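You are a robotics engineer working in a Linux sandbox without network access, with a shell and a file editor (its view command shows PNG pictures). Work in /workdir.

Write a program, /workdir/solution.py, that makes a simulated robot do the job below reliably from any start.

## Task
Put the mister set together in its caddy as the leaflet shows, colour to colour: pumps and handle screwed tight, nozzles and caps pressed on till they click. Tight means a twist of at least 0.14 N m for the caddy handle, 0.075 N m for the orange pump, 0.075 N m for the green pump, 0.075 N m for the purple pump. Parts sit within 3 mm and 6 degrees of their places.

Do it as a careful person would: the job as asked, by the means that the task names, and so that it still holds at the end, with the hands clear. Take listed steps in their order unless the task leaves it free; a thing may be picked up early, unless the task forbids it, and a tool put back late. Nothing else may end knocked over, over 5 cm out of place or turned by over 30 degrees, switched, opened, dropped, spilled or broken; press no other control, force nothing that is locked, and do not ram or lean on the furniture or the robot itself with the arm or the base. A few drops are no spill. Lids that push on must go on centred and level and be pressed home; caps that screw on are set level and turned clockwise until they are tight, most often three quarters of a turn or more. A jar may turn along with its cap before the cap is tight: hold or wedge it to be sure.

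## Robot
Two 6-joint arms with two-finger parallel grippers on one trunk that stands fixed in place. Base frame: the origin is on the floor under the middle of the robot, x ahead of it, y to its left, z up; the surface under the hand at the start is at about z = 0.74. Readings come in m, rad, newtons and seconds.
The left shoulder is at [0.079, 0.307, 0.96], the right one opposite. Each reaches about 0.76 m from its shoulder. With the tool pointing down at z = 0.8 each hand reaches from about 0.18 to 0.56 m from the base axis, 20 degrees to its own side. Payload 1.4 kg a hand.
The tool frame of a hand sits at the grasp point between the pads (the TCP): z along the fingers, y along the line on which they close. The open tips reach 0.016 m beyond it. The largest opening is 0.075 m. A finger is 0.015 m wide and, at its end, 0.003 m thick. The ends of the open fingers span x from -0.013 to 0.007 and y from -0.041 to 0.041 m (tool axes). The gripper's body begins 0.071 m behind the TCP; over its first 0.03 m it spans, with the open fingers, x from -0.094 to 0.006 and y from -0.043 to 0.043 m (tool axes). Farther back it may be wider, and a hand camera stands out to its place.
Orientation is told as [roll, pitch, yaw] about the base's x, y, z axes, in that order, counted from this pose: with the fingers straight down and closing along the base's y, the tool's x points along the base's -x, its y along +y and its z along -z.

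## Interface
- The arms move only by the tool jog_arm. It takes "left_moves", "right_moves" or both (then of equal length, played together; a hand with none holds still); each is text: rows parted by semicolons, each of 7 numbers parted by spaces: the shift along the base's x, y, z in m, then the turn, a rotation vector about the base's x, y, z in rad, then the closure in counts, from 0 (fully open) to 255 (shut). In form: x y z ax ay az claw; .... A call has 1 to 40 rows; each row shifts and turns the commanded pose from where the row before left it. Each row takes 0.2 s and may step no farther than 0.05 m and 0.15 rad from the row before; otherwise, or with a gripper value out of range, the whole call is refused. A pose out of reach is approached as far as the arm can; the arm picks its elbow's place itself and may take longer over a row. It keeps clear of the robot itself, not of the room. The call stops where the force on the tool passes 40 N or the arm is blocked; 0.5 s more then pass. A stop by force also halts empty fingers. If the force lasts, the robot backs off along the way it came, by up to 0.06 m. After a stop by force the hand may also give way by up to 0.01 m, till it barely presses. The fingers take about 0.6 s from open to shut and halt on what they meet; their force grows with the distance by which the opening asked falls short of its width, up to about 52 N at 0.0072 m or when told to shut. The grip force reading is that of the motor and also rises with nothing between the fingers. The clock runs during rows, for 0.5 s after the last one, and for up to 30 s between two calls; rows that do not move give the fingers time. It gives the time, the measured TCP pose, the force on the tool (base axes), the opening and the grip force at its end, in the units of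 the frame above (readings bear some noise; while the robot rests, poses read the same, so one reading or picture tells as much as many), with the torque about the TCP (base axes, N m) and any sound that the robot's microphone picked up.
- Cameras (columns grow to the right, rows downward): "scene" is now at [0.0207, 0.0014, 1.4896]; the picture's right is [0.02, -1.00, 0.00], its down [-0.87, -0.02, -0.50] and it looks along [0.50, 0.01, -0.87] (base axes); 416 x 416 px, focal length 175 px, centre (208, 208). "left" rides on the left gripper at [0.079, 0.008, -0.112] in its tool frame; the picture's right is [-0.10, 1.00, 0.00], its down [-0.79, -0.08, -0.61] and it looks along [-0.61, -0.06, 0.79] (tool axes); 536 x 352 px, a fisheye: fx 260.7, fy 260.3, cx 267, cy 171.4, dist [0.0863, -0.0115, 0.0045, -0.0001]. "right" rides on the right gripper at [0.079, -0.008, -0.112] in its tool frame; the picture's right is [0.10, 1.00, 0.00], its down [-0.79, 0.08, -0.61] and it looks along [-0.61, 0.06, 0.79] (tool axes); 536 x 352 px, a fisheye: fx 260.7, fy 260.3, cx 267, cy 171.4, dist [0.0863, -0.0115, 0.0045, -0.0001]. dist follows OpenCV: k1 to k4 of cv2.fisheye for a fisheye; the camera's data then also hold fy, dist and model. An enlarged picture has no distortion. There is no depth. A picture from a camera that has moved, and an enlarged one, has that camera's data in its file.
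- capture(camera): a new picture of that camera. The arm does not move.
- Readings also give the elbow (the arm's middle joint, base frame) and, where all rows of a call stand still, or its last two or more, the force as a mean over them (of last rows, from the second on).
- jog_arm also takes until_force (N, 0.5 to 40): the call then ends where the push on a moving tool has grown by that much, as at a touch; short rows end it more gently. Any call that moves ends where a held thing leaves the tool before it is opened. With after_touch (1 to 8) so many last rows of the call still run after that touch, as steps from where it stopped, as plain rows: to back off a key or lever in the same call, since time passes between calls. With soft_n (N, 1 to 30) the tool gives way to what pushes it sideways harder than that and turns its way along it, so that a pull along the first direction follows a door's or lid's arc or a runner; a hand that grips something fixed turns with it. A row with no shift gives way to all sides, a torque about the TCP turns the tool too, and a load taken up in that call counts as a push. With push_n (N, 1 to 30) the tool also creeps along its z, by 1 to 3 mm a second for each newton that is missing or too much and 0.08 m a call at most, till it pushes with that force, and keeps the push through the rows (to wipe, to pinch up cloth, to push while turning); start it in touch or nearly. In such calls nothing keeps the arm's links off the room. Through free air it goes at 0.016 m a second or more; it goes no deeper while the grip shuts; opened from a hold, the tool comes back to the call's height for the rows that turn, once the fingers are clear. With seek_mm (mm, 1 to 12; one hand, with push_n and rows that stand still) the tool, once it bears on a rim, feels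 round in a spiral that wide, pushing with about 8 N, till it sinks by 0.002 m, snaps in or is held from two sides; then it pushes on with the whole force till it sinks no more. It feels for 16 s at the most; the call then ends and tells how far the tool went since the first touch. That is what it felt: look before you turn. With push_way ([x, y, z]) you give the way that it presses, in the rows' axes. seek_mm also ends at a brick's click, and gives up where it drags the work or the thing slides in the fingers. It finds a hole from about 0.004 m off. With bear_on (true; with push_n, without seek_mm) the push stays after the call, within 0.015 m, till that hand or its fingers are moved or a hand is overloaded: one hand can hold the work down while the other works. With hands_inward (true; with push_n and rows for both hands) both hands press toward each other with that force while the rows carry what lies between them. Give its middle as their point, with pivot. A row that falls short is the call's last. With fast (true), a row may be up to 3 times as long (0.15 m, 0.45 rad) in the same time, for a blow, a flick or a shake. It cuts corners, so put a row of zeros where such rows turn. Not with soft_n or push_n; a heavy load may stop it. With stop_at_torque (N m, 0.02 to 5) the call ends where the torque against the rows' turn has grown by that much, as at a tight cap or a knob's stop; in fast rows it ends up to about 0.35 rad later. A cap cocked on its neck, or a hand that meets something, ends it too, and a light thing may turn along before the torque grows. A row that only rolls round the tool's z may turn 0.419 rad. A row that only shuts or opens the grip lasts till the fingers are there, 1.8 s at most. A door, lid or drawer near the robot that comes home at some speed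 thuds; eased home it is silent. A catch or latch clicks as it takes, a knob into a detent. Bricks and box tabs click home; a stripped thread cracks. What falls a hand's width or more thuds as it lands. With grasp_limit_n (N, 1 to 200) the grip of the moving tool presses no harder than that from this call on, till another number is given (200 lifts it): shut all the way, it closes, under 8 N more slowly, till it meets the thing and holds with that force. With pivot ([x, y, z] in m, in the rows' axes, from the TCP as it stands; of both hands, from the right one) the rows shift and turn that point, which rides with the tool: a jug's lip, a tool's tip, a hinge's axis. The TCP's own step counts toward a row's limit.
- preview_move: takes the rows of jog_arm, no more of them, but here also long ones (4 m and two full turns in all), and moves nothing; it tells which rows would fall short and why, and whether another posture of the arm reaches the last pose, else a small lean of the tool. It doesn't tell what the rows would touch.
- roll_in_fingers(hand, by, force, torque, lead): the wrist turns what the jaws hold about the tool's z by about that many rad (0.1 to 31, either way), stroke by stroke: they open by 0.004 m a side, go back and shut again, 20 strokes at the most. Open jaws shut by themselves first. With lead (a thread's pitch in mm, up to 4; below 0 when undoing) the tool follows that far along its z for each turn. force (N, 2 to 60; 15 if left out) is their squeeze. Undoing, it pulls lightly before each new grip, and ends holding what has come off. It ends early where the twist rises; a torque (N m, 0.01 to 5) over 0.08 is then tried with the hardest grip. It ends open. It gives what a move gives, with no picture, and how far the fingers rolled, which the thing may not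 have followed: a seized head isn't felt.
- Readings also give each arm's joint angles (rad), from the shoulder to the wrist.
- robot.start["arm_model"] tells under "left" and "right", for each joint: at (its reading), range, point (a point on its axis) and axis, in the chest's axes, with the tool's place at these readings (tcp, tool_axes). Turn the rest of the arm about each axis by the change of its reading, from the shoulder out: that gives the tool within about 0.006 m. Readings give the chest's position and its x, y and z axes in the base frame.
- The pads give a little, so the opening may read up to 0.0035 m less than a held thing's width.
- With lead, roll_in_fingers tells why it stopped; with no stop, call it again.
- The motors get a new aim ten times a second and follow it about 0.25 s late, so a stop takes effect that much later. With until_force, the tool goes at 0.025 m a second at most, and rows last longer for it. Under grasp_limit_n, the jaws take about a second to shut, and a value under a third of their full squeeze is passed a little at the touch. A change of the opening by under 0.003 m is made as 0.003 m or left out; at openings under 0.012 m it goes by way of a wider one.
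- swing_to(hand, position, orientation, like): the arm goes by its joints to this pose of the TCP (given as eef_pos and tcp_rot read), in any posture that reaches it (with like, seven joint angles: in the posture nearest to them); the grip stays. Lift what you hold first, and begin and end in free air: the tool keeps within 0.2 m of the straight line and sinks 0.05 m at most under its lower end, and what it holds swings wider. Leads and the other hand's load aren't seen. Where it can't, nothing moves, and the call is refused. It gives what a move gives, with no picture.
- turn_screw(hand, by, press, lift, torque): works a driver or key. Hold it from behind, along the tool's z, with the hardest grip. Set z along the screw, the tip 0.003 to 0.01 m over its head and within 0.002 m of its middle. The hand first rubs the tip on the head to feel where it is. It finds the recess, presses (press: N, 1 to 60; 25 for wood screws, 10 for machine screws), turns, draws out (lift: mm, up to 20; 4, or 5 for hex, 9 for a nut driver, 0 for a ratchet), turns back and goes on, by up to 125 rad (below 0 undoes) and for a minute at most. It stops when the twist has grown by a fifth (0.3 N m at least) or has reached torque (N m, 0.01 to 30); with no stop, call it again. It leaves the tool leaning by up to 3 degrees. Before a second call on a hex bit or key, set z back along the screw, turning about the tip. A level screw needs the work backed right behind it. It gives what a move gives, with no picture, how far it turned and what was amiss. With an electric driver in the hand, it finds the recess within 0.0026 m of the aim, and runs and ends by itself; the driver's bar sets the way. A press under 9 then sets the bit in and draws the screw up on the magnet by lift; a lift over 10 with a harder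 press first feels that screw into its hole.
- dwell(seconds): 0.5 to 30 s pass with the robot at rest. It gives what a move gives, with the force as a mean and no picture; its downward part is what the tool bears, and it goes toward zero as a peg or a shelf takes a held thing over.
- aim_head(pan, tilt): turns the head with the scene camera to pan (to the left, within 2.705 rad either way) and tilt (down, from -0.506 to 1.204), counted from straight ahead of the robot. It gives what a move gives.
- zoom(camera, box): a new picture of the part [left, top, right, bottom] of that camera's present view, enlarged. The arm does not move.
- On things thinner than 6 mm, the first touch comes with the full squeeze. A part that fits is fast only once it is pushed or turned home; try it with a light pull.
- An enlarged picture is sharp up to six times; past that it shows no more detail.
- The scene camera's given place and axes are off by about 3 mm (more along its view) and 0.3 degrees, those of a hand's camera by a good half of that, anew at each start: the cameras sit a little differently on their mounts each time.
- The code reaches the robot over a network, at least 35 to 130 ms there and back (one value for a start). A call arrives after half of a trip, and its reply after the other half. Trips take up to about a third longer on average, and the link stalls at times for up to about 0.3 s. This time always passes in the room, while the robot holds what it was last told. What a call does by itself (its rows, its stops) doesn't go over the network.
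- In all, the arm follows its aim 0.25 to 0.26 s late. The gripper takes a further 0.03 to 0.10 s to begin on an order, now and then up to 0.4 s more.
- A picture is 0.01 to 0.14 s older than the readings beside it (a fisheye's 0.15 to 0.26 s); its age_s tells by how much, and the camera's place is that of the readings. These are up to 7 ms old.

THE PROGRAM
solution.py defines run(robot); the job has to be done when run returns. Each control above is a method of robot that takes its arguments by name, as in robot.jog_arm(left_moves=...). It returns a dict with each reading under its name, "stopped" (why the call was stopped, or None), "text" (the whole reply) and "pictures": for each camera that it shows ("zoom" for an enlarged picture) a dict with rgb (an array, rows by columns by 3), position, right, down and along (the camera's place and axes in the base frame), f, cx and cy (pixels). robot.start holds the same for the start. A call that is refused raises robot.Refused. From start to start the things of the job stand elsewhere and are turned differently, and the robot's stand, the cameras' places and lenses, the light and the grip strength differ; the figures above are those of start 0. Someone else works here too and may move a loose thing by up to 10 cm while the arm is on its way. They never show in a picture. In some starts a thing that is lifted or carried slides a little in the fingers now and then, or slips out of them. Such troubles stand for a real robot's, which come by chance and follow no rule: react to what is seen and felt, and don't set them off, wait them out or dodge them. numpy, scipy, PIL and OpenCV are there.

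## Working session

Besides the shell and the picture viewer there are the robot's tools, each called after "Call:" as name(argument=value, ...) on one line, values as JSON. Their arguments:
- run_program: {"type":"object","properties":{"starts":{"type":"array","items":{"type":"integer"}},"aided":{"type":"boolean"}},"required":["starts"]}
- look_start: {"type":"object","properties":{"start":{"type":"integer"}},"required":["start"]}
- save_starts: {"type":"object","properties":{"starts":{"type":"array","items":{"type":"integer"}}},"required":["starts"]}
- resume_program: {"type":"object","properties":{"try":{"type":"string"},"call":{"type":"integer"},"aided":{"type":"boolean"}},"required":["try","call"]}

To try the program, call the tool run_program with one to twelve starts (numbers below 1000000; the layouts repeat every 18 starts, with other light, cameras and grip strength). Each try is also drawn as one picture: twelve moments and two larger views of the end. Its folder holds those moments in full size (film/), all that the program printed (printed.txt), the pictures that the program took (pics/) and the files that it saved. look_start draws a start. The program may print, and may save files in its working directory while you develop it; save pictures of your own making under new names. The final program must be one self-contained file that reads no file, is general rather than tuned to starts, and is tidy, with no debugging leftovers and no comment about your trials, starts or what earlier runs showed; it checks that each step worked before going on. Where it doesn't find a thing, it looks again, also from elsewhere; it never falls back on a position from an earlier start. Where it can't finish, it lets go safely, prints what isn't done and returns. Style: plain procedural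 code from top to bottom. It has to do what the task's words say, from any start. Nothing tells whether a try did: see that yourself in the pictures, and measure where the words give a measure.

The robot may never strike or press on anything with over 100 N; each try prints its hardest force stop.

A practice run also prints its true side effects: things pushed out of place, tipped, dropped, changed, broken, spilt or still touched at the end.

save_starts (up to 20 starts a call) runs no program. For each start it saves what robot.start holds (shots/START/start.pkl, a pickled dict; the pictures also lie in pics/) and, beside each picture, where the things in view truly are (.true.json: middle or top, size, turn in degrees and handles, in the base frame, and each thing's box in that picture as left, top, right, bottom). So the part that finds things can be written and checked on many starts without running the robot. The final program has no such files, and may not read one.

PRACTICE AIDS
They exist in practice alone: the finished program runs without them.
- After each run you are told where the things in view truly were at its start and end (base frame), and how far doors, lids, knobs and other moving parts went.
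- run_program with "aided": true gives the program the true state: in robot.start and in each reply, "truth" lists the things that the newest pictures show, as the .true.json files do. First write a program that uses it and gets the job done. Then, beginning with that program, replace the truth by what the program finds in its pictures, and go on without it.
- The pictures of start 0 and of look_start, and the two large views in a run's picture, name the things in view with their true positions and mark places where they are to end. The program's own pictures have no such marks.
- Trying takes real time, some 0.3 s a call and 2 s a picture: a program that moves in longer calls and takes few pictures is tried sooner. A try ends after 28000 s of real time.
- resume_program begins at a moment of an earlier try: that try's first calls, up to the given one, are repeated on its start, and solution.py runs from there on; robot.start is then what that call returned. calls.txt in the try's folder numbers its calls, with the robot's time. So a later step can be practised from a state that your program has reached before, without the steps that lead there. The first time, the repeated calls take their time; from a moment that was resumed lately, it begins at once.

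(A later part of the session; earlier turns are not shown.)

```bash
cd /workdir && wc -l src/*.py && ls runs | tail -20
```

```text
    72 src/dev.py
    65 src/devhook.py
    41 src/kin.py
   221 src/p1_geometry.py
   155 src/p2_motion.py
   137 src/p3_shapes.py
   169 src/p4_vision.py
    83 src/p5_calibration.py
   143 src/p6_planning.py
   359 src/p7_survey.py
   284 src/p8_handling.py
   436 src/p9_assembly.py
    33 src/vis.py
  2198 total
034_start19
034_start20
034_start30
035_start36
035_start40
036_start40
037_start40
038_start40
039_start37
039_start38
039_start39
039_start41
039_start42
039_start43
039_start44
039_start46
039_start47
039_start48
039_start52
039_start53
```

```bash
cd /workdir && cat src/p1_geometry.py src/p2_motion.py src/p3_shapes.py
```

```text
"""Put the mister set together in its caddy, in the order of the leaflet.

Lengths are in metres and poses are 4 x 4 matrices. A part's pose has its origin at the part's foot and its z along
the part's axis. "Motor" angles are those that the robot reads; "link" angles include the calibrated errors.
"""
import itertools

import cv2
import numpy as np
from scipy.optimize import least_squares
from scipy.spatial.transform import Rotation

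HANDS = ('left', 'right')
COLOURS = ('orange', 'green', 'purple')
MM = 0.001
UP = np.array([0.0, 0.0, 1.0])
FINGERS_DOWN = np.diag([-1.0, 1.0, -1.0, 1.0])

world = {}   # the robot, its last reading, the table and its map
arms = {}    # for each hand: kinematics, calibration, command, grip and load
things = {}  # for each name: kind, colour, pose and state


class Trouble(Exception):
    """A step did not go as it should."""


class Stopped(Trouble):
    """The robot ended a move early."""


# ---------------------------------------------------------------- poses

def shift(vector):
    pose = np.eye(4)
    pose[:3, 3] = vector
    return pose


def turn(vector):
    pose = np.eye(4)
    pose[:3, :3] = cv2.Rodrigues(np.asarray(vector, float))[0]
    return pose


def nudge(six):
    """The pose given by a shift and a rotation vector."""
    return shift(six[:3]) @ turn(six[3:])


def rotation_vector(pose):
    return Rotation.from_matrix(pose[..., :3, :3]).as_rotvec()


def six_of(pose):
    return np.concatenate([pose[..., :3, 3], rotation_vector(pose)], axis=-1)


def inverse(pose):
    return np.linalg.inv(pose)


def apply(pose, points):
    return np.asarray(points) @ pose[:3, :3].T + pose[:3, 3]


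def unit(vector):
    return vector / np.maximum(length(vector), 1e-12)[..., None]


def length(vector):
    return np.linalg.norm(vector, axis=-1)


def angle_between(a, b):
    return float(np.arctan2(length(np.cross(a, b)), np.dot(a, b)))


def swing(a, b):
    """The shortest turn that takes direction a to direction b."""
    axis = np.cross(a, b)
    if length(axis) < 1e-9:
        axis = np.cross(a, [0.6, 0.8, 0.0])
    return turn(unit(axis) * angle_between(a, b))


def about(point, motion):
    return shift(point) @ motion @ shift(-np.asarray(point))


def heading(vector):
    return float(np.arctan2(vector[1], vector[0]))


def level(yaw):
    return np.array([np.cos(yaw), np.sin(yaw), 0.0])


def tool_pose(position, yaw, tilt=0.0):
    """Fingers down, leaning towards yaw by tilt; the jaws close level and the camera is on the side away from yaw."""
    return shift(position) @ turn(UP * yaw) @ turn([0, -tilt, 0]) @ FINGERS_DOWN


def is_lying(pose):
    return abs(pose[2, 2]) < 0.8


def between(a, b, share):
    pose = turn(rotation_vector(b @ inverse(a)) * share) @ a
    pose[:3, 3] = a[:3, 3] + (b[:3, 3] - a[:3, 3]) * share
    return pose


# ---------------------------------------------------------------- arm kinematics

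JOINTS = [0, 1, 3, 4, 5, 6]
SQUARE = np.array([0, 0, np.pi / 2, np.pi / 2, np.pi / 2, 0])


def build_arm(start, hand):
    model = start['arm_model'][hand]
    chest = np.array(start['chest position'])
    point = np.array(model['point'])[JOINTS] + chest
    axis = unit(np.array(model['axis'])[JOINTS])
    twist = np.zeros((6, 4, 4))
    for i in range(6):
        twist[i, :3, :3] = np.cross(np.eye(3), axis[i])
        twist[i, :3, 3] = np.cross(point[i], axis[i])
    tool = shift(np.array(model['tcp']) + chest)
    tool[:3, :3] = Rotation.from_matrix(np.array(model['tool_axes']).T).as_matrix()
    arm = dict(at=np.array(model['at'])[JOINTS], range=np.array(model['range'])[JOINTS], point=point, axis=axis,
               twist=twist, tool=tool)
    arm['square'] = chain(arm, SQUARE)
    return arm


def chain(arm, q):
    """The tool's pose and the joints' points and axes at the angles q, which may be a stack."""
    q = np.asarray(q)
    pose = np.broadcast_to(np.eye(4), q.shape[:-1] + (4, 4))
    points, axes = [], []
    for i, twist in enumerate(arm['twist']):
        points.append(pose[..., :3, :3] @ arm['point'][i] + pose[..., :3, 3])
        axes.append(pose[..., :3, :3] @ arm['axis'][i])
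        angle = (q[..., i] - arm['at'][i])[..., None, None]
        pose = pose @ (np.eye(4) + np.sin(angle) * twist + (1 - np.cos(angle)) * (twist @ twist))
    return pose @ arm['tool'], np.stack(points, -2), np.stack(axes, -2)


def jacobian(arm, q, point):
    _, points, axes = chain(arm, q)
    return np.vstack([np.cross(axes, point - points).T, axes.T])


def link_angles(arm, pose):
    """The elbow-up angles for a pose or a stack of poses, and how far (rad) they stay from every limit."""
    tool, point, axis = arm['square']
    wrist_in_tool = apply(inverse(tool), [point[5, 0], point[5, 1], point[4, 2]])
    wrist = pose[..., :3, :3] @ wrist_in_tool + pose[..., :3, 3] - point[0]
    azimuth = np.arctan2(wrist[..., 1], wrist[..., 0])
    out = np.stack([np.cos(azimuth), np.sin(azimuth), 0 * azimuth], -1)
    along = pose[..., :3, 2]
    side = np.arcsin(np.clip((along * np.cross(UP, out)).sum(-1), -1, 1))
    pitch = np.arctan2((along * out).sum(-1), -along[..., 2])
    shoulder, upper, fore, drop = point[1] - point[0], point[2] - point[1], point[3] - point[2], point[3, 2] - point[4, 2]
    a, b = np.hypot(upper[0], upper[2]), np.hypot(fore[0], fore[2])
    r = length(wrist[..., :2]) - drop * np.sin(pitch) - shoulder[0]
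    z = wrist[..., 2] + drop * np.cos(pitch) - shoulder[2]
    span, lean = np.hypot(r, z), np.arctan2(r, z)
    at_shoulder = np.arccos(np.clip((a * a + span * span - b * b) / (2 * a * span), -1, 1))
    at_wrist = np.arccos(np.clip((b * b + span * span - a * a) / (2 * b * span), -1, 1))
    q2 = lean - at_shoulder - np.arctan2(upper[0], upper[2])
    q3 = lean + at_wrist - np.arctan2(fore[0], fore[2]) + np.pi / 2 - q2
    x0 = -(np.cos(pitch)[..., None] * out + np.sin(pitch)[..., None] * UP)
    roll = np.arctan2((np.cross(x0, pose[..., :3, 0]) * along).sum(-1), (x0 * pose[..., :3, 0]).sum(-1))
    q = np.stack([azimuth * np.sign(axis[0, 2]), q2, q3, np.pi - pitch - q2 - q3,
                  np.pi / 2 + side * np.sign(axis[4, 0]), -roll * np.sign(axis[5, 2])], -1)
    room = np.minimum(q - arm['range'][:, 0], arm['range'][:, 1] - q).min(-1)
    return q, np.minimum(room, np.where(span < a + b, (at_shoulder + at_wrist) / 2 - 0.03, a + b - span - 0.03))


def weight_torque(arm, q):
    """Roughly the torque (N m) of the arm's own weight on each joint."""
    pose, points, axes = chain(arm, q)
    torque = np.zeros(np.shape(q))
    centres = [(points[..., i, :] + points[..., i + 1, :]) / 2 for i in (1, 2, 3)]
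    centres.append(points[..., 5, :] + 0.02 * pose[..., :3, 2])
    for centre, weight, joints in zip(centres, (14.0, 10.0, 8.0, 8.0), (2, 3, 4, 6)):
        moment = (np.cross(centre[..., None, :] - points, -weight * UP) * axes).sum(-1)
        torque[..., :joints] += moment[..., :joints]
    return torque


def joint_error(arm, q, slack, errors):
    """Link angles less motor angles: fixed offsets, sag under weight, and play on the side that slack tells."""
    return errors[:6] + errors[6:12] * weight_torque(arm, q) - errors[12:18] * slack


def base_error(arm, errors):
    return about(arm['point'][0], nudge(errors[24:30]))


def motor_angles(hand, pose):
    """The motor angles that truly bring the tool to a pose, and their room to the limits."""
    arm = arms[hand]
    q, room = link_angles(arm, inverse(base_error(arm, arm['errors'])) @ pose)
    motor = q - joint_error(arm, q, 0.0, arm['errors'])
    return motor, np.minimum(room, np.minimum(motor - arm['range'][:, 0], arm['range'][:, 1] - motor).min(-1))


def tool_at(hand, q, slack=0.0, errors=None):
    """Where the tool truly is at these motor angles."""
    arm = arms[hand]
    errors = arm['errors'] if errors is None else errors
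    return base_error(arm, errors) @ chain(arm, q + joint_error(arm, q, slack, errors))[0]


def tool_now(hand):
    return tool_at(hand, arms[hand]['q'], arms[hand]['slack'])


# ---------------------------------------------------------------- readings and motion

STIFFNESS = np.array([80.0, 80.0, 80.0, 10.5, 10.0, 10.0])         # N m per rad of each joint's servo
FRICTION_BAND = np.array([3.5, 11.0, 9.5, 6.0, 5.0, 6.0]) / 1000   # rad by which a moving joint trails its command
PLAY = 0.003
FULL_OPENING = 0.075


def read_pose(reading, hand):
    pose = shift(reading[hand + '_eef_pos'])
    pose[:3, :3] = Rotation.from_euler('xyz', reading[hand + '_tcp_rot']).as_matrix()
    return pose @ FINGERS_DOWN


def take_reading(reading):
    """Keep a reply: the motor angles, sharpened by the tool's pose, and the side on which each joint's play lies."""
    world['reading'] = reading
    for hand, arm in arms.items():
        q = np.array(reading[hand + '_joint angles'])[JOINTS]
        pose, seen = chain(arm, q)[0], read_pose(reading, hand)
        weight = np.array([10.0, 10.0, 10.0, 2.0, 2.0, 2.0])
        gap = np.r_[seen[:3, 3] - pose[:3, 3], rotation_vector(seen @ inverse(pose))] * weight
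        slope = jacobian(arm, q, pose[:3, 3]) * weight[:, None]
        q = q + np.linalg.solve(slope.T @ slope + np.eye(6), slope.T @ gap)
        arm['slack'] = np.clip(arm['slack'] + (q - arm.get('q', q)) / PLAY, -1, 1)
        arm['q'] = q
        arm['width'] = reading[hand + '_gripper_width']
        if arm['load']:
            things[arm['load']]['pose'] = tool_now(hand) @ arm['hold']
    return reading


def relax(hand):
    """Set the command to where the arm is, after a move that ended early."""
    arm = arms[hand]
    arm['aim'] = np.clip(arm['q'], arm['range'][:, 0] + 0.02, arm['range'][:, 1] - 0.02)
    pose = arm['command'] = chain(arm, arm['aim'])[0]
    angles = Rotation.from_matrix((pose @ FINGERS_DOWN)[:3, :3]).as_euler('xyz')
    take_reading(world['robot'].swing_to(hand=hand, position=pose[:3, 3].tolist(), orientation=angles.tolist(),
                                         like=np.insert(arm['aim'], 2, 0.0).tolist()))


def send(hand, aims, **options):
    """Command a list of motor angles, a row for each, splitting steps that would be too long."""
    arm = arms[hand]
    points = [arm['aim']]
    for aim in np.clip(aims, arm['range'][:, 0] + 0.012, arm['range'][:, 1] - 0.012):
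        ends = chain(arm, np.array([points[-1], aim]))[0]
        size = max(length(ends[1, :3, 3] - ends[0, :3, 3]) / 0.044, length(rotation_vector(ends[1] @ inverse(ends[0]))) / 0.135,
                   np.abs(aim - points[-1]).max() / 0.2)
        points.extend(np.linspace(points[-1], aim, int(size) + 2)[1:])
    rows = []
    for pose in chain(arm, np.array(points[1:]))[0]:
        # The robot rounds its rows, so each row makes up for what the last one left over.
        move = np.round(pose[:3, 3] - arm['command'][:3, 3], 4)
        spin = np.round(rotation_vector(pose @ inverse(arm['command'])), 4)
        arm['command'] = shift(move) @ about(arm['command'][:3, 3], turn(spin)) @ arm['command']
        rows.append('%.4f %.4f %.4f %.4f %.4f %.4f %d' % (*move, *spin, arm['claw']))
    for first in range(0, len(rows), 40):
        reading = take_reading(world['robot'].jog_arm(**{hand + '_moves': ';'.join(rows[first:first + 40])}, **options))
        if reading['stopped'] or hand + ' hand out of reach' in reading['text']:
            relax(hand)
            raise Stopped('the %s arm stopped: %s' % (hand, reading['stopped'] or 'out of reach'), reading)
    arm['aim'] = np.array(points[-1])
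    return reading


def follow(hand, path, pace=1.0, learn=True, extra=0.0):
    """Move smoothly through motor angles, leading each joint by its friction. Pace 1 is about 0.17 m a second."""
    arm = arms[hand]
    corners = np.vstack([arm['q'], path])
    fine = np.vstack([np.linspace(a, b, 8, endpoint=False) for a, b in zip(corners, corners[1:])] + [corners[-1]])
    poses = chain(arm, fine)[0]
    cost = np.maximum(length(np.diff(poses[:, :3, 3], axis=0)) / 0.036,
                      length(rotation_vector(poses[1:] @ inverse(poses[:-1]))) / 0.115) / pace
    run_length = np.r_[0, np.cumsum(cost + 1e-9)]
    count = int(np.ceil(run_length[-1]))
    speeds = np.ones(1) if count < 2 else np.r_[0.5, np.ones(count - 1), 0.5, 0.2]
    marks = np.cumsum(speeds) / speeds.sum() * run_length[-1]
    points = np.array([np.interp(marks, run_length, fine[:, j]) for j in range(6)]).T
    way = np.clip(np.diff(np.vstack([arm['q'], points]), axis=0) / (0.001 * speeds[:, None]), -1, 1)
    before = arm['q']
    reading = send(hand, points + arm['band'] * way - arm['bias'] + extra)
    if learn:
        miss = np.clip(arm['q'] - points[-1], -0.02, 0.02) * (np.abs(arm['q'] - before) > 0.01) * (np.abs(way[-1]) == 1)
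        arm['bias'] = arm['bias'] + 0.25 * miss
        arm['band'] = np.clip(arm['band'] - 0.1 * miss * way[-1], 0.4 * FRICTION_BAND, 2.5 * FRICTION_BAND)
    return reading


def line(hand, start, goal):
    """Motor angles along the straight line between two poses."""
    count = int(max(length(goal[:3, 3] - start[:3, 3]) / 0.012, length(rotation_vector(goal @ inverse(start))) / 0.08)) + 1
    return motor_angles(hand, np.array([between(start, goal, (k + 1) / count) for k in range(count)]))


def glide(hand, goal, pace=0.5, **options):
    """Move the tool along a straight line to a pose."""
    path, room = line(hand, tool_now(hand), goal)
    if room[-1] < -0.035:
        raise Trouble('a pose is out of reach of the %s arm' % hand)
    return follow(hand, path, pace, **options)


def rest(hand, rows=1, **options):
    return send(hand, [arms[hand]['aim']] * rows, **options)


def open_to(hand, width):
    arms[hand]['claw'] = int(np.clip(round(255 * (1 - width / FULL_OPENING)), 0, 255))
    rest(hand, 2)


def squeeze(hand, force):
    """Shut the fingers with a limited force and give the width that they stop at."""
    arms[hand]['claw'] = 255
    rest(hand, 4, grasp_limit_n=force)
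    return arms[hand]['width']


def descent(hand, goal, drop):
    """Motor angles straight down to a pose, 3 mm apart."""
    heights = np.linspace(drop, 0, int(round(drop / (3 * MM))) + 1)
    return motor_angles(hand, np.array([shift(UP * height) @ goal for height in heights]))[0]


def lead_down(hand, goal):
    """By how much the command must lead the joints against their friction on the way down to a pose."""
    path = descent(hand, goal, 12 * MM)
    return FRICTION_BAND * np.clip((path[-1] - path[0]) / 0.004, -1, 1) * [0, 1, 1, 1, 0, 0]


def plunge(hand, goal, drop, lead):
    """Rise above a pose and come straight down to it without a halt, so that no joint sticks."""
    path = descent(hand, goal, drop)
    return send(hand, [path[0] - lead, path[0] - lead, path[0] + lead / 2, *(path[1:] + lead)])


def bearing(hand, q, point, force):
    """By how much the command must lead the motor angles q for a point of the tool to bear down with a force."""
    torque = jacobian(arms[hand], q, apply(tool_at(hand, q), point))[:3].T @ (-UP * force)
    return torque * (1 / STIFFNESS + arms[hand]['errors'][6:12])


def sink(hand, depth, point, force):
    """Go on straight down from where the command stands, then bear down with a force at a point of the tool."""
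    arm = arms[hand]
    start = tool_now(hand)
    depths = np.linspace(0, depth, int(abs(depth) / (2.5 * MM)) + 2)
    path = motor_angles(hand, np.array([shift(-UP * d) @ start for d in depths]))[0]
    aims = arm['aim'] + path[1:] - path[0]
    load = bearing(hand, path[-1], point, force)
    return send(hand, [*aims, *np.linspace(aims[-1], aims[-1] + load, int(force / 3) + 2)[1:]])


# ---------------------------------------------------------------- shapes

# Round parts, in mm: the profile as (height, radius), the rims that show as lines, the heights of the coloured
# stretch, and the tilts (degrees) at which the part can rest on the table, the usual one first.
SHAPES = {
    'bottle': dict(profile=[(0, 16.3), (1.7, 17.8), (63.5, 17.8), (68.4, 16.2), (72, 12), (72, 8.6), (81, 8.6), (83.7, 7.6)],
                   rims=[(83.7, 6.5)], coloured=(2, 68), tilts=(0, 90)),
    'cap': dict(profile=[(0, 13.45), (25.35, 13.45), (27.85, 12.55)], rims=[(0, 10.5)], coloured=(0, 28), tilts=(0, 90, 180)),
    'nozzle': dict(profile=[(0, 6.93), (12.85, 6.93), (13.45, 6.75)], rims=[], coloured=(0, 14), tilts=(0, 90, 180)),
    'pump': dict(profile=[(1, 1.5), (35.6, 1.5), (42.8, 3.9), (56, 3.9), (56, 13.45), (69.4, 13.45), (71, 13),
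                          (71, 10.2), (78.4, 10.2), (78.4, 1.75), (86.9, 1.75)], rims=[], coloured=(56, 71), tilts=(90,)),
    'funnel': dict(profile=[(0, 3), (2, 4), (10.3, 4), (30.9, 18), (41, 18)], rims=[(41, 17)], coloured=(20, 41), tilts=(64, 180)),
    'handle': dict(profile=[(0, 13), (1, 13), (7.9, 8.55), (13, 8.55), (13, 3.95), (116.9, 3.95), (116.9, 8.6), (122.5, 14),
                            (139.3, 14), (141.5, 12.8)], rims=[], coloured=(120, 141), tilts=(0, 89.5, 180)),
}
for _shape in SHAPES.values():
    _shape.update(profile=np.array(_shape['profile']) * MM, rims=np.array(_shape['rims']).reshape(-1, 2) * MM,
                  coloured=np.array(_shape['coloured']) * MM, tilts=np.radians(_shape['tilts']))
    _shape['height'], _shape['radius'] = _shape['profile'].max(0)

# Other things are sets of boxes, each with its middle and its half size.
BLOCKS = {kind: np.array(boxes).reshape(-1, 2, 3) * MM for kind, boxes in {
    'caddy': [(0, 0, 13, 76, 76, 13), (0, 0, 33, 3, 3, 7.5)],
    'rack': [(0, 0, 4, 40, 115, 4), (0, 0, 66, 23, 115, 4), (0, -109.5, 35, 23, 5.5, 27), (0, 109.5, 35, 23, 5.5, 27)],
    'leaflet': [(40, 0, 152, 40, 210, 152)]}.items()}
CADDY_HALF, CADDY_TOP = 76 * MM, 26 * MM
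SOCKETS = {'orange': (39 * MM, 39 * MM), 'green': (39 * MM, -39 * MM), 'purple': (-39 * MM, -39 * MM)}
FUNNEL_HOLE = (-39 * MM, 39 * MM)
RING_RADIUS, RING_TOP, HOLE_RADIUS = 25.4 * MM, CADDY_TOP + 0.6 * MM, 4.9 * MM
DISC_RADIUS, DISC_TOP = 14 * MM, CADDY_TOP + 2.4 * MM
RACK_HOLES, FUNNEL_IN_RACK = np.array([-78, -26, 26, 78]) * MM, 53 * MM
LEAFLET_LEAN = 0.5
LEAFLET_COLUMNS, LEAFLET_ROWS = np.array([-201, -67, 67, 201]) * MM, np.array([0, 96, 185, 273]) * MM
CORNERS = np.array(list(itertools.product((-1, 1), repeat=3)))

FINGER_TIP = 16 * MM
# A finger's section at heights above the grasp point: its back and front along the tool's x, and its thickness.
FINGER = np.array([(-16, -12, 4, 3), (0, -26, 5, 5), (12, -38, 5, 7), (48, -85, 6, 20), (66, -90, 6, 26)]) * MM


def new_thing(kind, pose, colour=None, boxes=None):
    """A loose thing, with the middle and the radius of a ball that holds it."""
    boxes = BLOCKS.get(kind, boxes)
    if boxes is None:
        middle, extent = UP * SHAPES[kind]['height'] / 2, np.hypot(SHAPES[kind]['height'] / 2, SHAPES[kind]['radius'])
    else:
        low, high = (boxes[:, 0] - boxes[:, 1]).min(0), (boxes[:, 0] + boxes[:, 1]).max(0)
        middle, extent = (low + high) / 2, length(high - low) / 2
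    return dict(kind=kind, pose=pose, colour=colour, boxes=boxes, middle=middle, extent=extent, state='loose')


def middle_of(thing):
    return apply(thing['pose'], thing['middle'])


def others_than(*names):
    return [thing for name, thing in things.items() if name not in names]


def distance_to(thing, points):
    """Roughly the distance from points to a thing; below zero inside it."""
    local = apply(inverse(thing['pose']), points)
    if thing['boxes'] is not None:
        out = np.abs(local[..., None, :] - thing['boxes'][:, 0]) - thing['boxes'][:, 1]
        return (length(np.maximum(out, 0)) + np.minimum(out.max(-1), 0)).min(-1)
    profile = SHAPES[thing['kind']]['profile']
    z, r = local[..., 2], length(local[..., :2])
    best = np.full(z.shape, np.inf)
    for (z0, r0), (z1, r1) in zip(profile, profile[1:]):
        if z1 > z0:
            across, along = r - np.interp(z, [z0, z1], [r0, r1]), np.maximum(z0 - z, z - z1)
            best = np.minimum(best, np.where(along > 0, np.hypot(np.maximum(across, 0), along), across))
    return best


def behind_fingers(hand, eye, points):
    """Which points the hand's fingers hide, or nearly hide, from its camera."""
    to_tool = inverse(tool_now(hand))
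    eye, points = apply(to_tool, eye), apply(to_tool, points)
    heights = np.arange(-FINGER_TIP - MM, 66 * MM, 1.5 * MM)
    share = (-heights - eye[2]) / np.maximum(points[:, 2:] - eye[2], 1e-6)
    x, y = (eye[i] + share * (points[:, i:i + 1] - eye[i]) for i in (0, 1))
    back, front, thick = (np.interp(heights, FINGER[:, 0], FINGER[:, i]) for i in (1, 2, 3))
    out = np.abs(y) - arms[hand]['width'] / 2
    return ((share < 1) & (x > back - MM) & (x < front + MM) & (out > -0.8 * MM) & (out < thick + 2 * MM)).any(1)


def ring(centre, radius, spacing):
    """Points on a level circle, and its tangents."""
    angle = np.linspace(0, 2 * np.pi, max(12, int(2 * np.pi * radius / spacing)), endpoint=False)
    out = np.c_[np.cos(angle), np.sin(angle), 0 * angle]
    return centre + radius * out, np.cross(UP, out)


def stroke(a, b, spacing):
    """Points on a straight stretch, and its tangents."""
    count = max(1, int(length(b - a) / spacing))
    return a + (np.arange(count)[:, None] + 0.5) / count * (b - a), np.tile(unit(b - a), (count, 1))


def block_lines(kind, spacing):
    """The lines by which a block is known."""
    if kind == 'leaflet':
        lines = [stroke(np.array([0, y, 0.01]), np.array([0, y, LEAFLET_ROWS[-1]]), 3 * spacing) for y in LEAFLET_COLUMNS]
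        return lines + [stroke(np.array([0, -0.2, z]), np.array([0, 0.2, z]), 3 * spacing) for z in LEAFLET_ROWS]
    if kind == 'rack':
        edges = [(a, b) for a, b in itertools.combinations(CORNERS, 2) if (a != b).sum() == 1 and max(a[2], b[2]) > 0]
        lines = [stroke(middle + a * half, middle + b * half, 2 * spacing) for middle, half in BLOCKS[kind][:2] for a, b in edges]
        return lines + [ring([0, y, 70 * MM], 5 * MM, spacing) for y in RACK_HOLES]
    side = np.array([[CADDY_HALF, -0.8 * CADDY_HALF, CADDY_TOP], [CADDY_HALF, 0.8 * CADDY_HALF, CADDY_TOP]])
    lines = [stroke(*apply(turn(UP * quarter * np.pi / 2), side), 2 * spacing) for quarter in range(4)]
    lines += [ring([*place, RING_TOP], RING_RADIUS, spacing) for place in SOCKETS.values()]
    return lines + [ring([*FUNNEL_HOLE, CADDY_TOP], HOLE_RADIUS, spacing), ring(UP * DISC_TOP, DISC_RADIUS, spacing)]


def outline(kind, eye, spacing):
    """Points and tangents of the lines that a thing shows to an eye, all in the thing's own frame."""
    if kind in BLOCKS:
        return [np.vstack(column) for column in zip(*block_lines(kind, spacing))]
    profile = SHAPES[kind]['profile']
    lines = [ring(UP * z, r, spacing) for z, r in SHAPES[kind]['rims']]
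    closed = np.vstack([[0, 0], profile, [profile[-1, 0], 0]])
    for before, (z, r), after in zip(closed, closed[1:], closed[2:]):
        points, tangents = ring(UP * z, r, spacing)
        sight = eye - points
        facing = [(sight * (np.cross(tangents, UP) * dz - UP * dr)).sum(1) > 0 for dz, dr in ((z, r) - before, after - (z, r))]
        keep = facing[0] != facing[1]
        lines.append((points[keep], tangents[keep]))
    for (z0, r0), (z1, r1) in zip(profile, profile[1:]):
        if z1 - z0 > 1.5 * MM:
            cosine = (r0 + (r1 - r0) / (z1 - z0) * (eye[2] - z0)) / max(length(eye[:2]), 1e-6)
            for side in (-1, 1) if abs(cosine) < 1 else ():
                out = level(heading(eye) + side * np.arccos(cosine))
                lines.append(stroke(out * r0 + UP * z0, out * r1 + UP * z1, spacing))
    return [np.vstack(column) for column in zip(*lines)]
```

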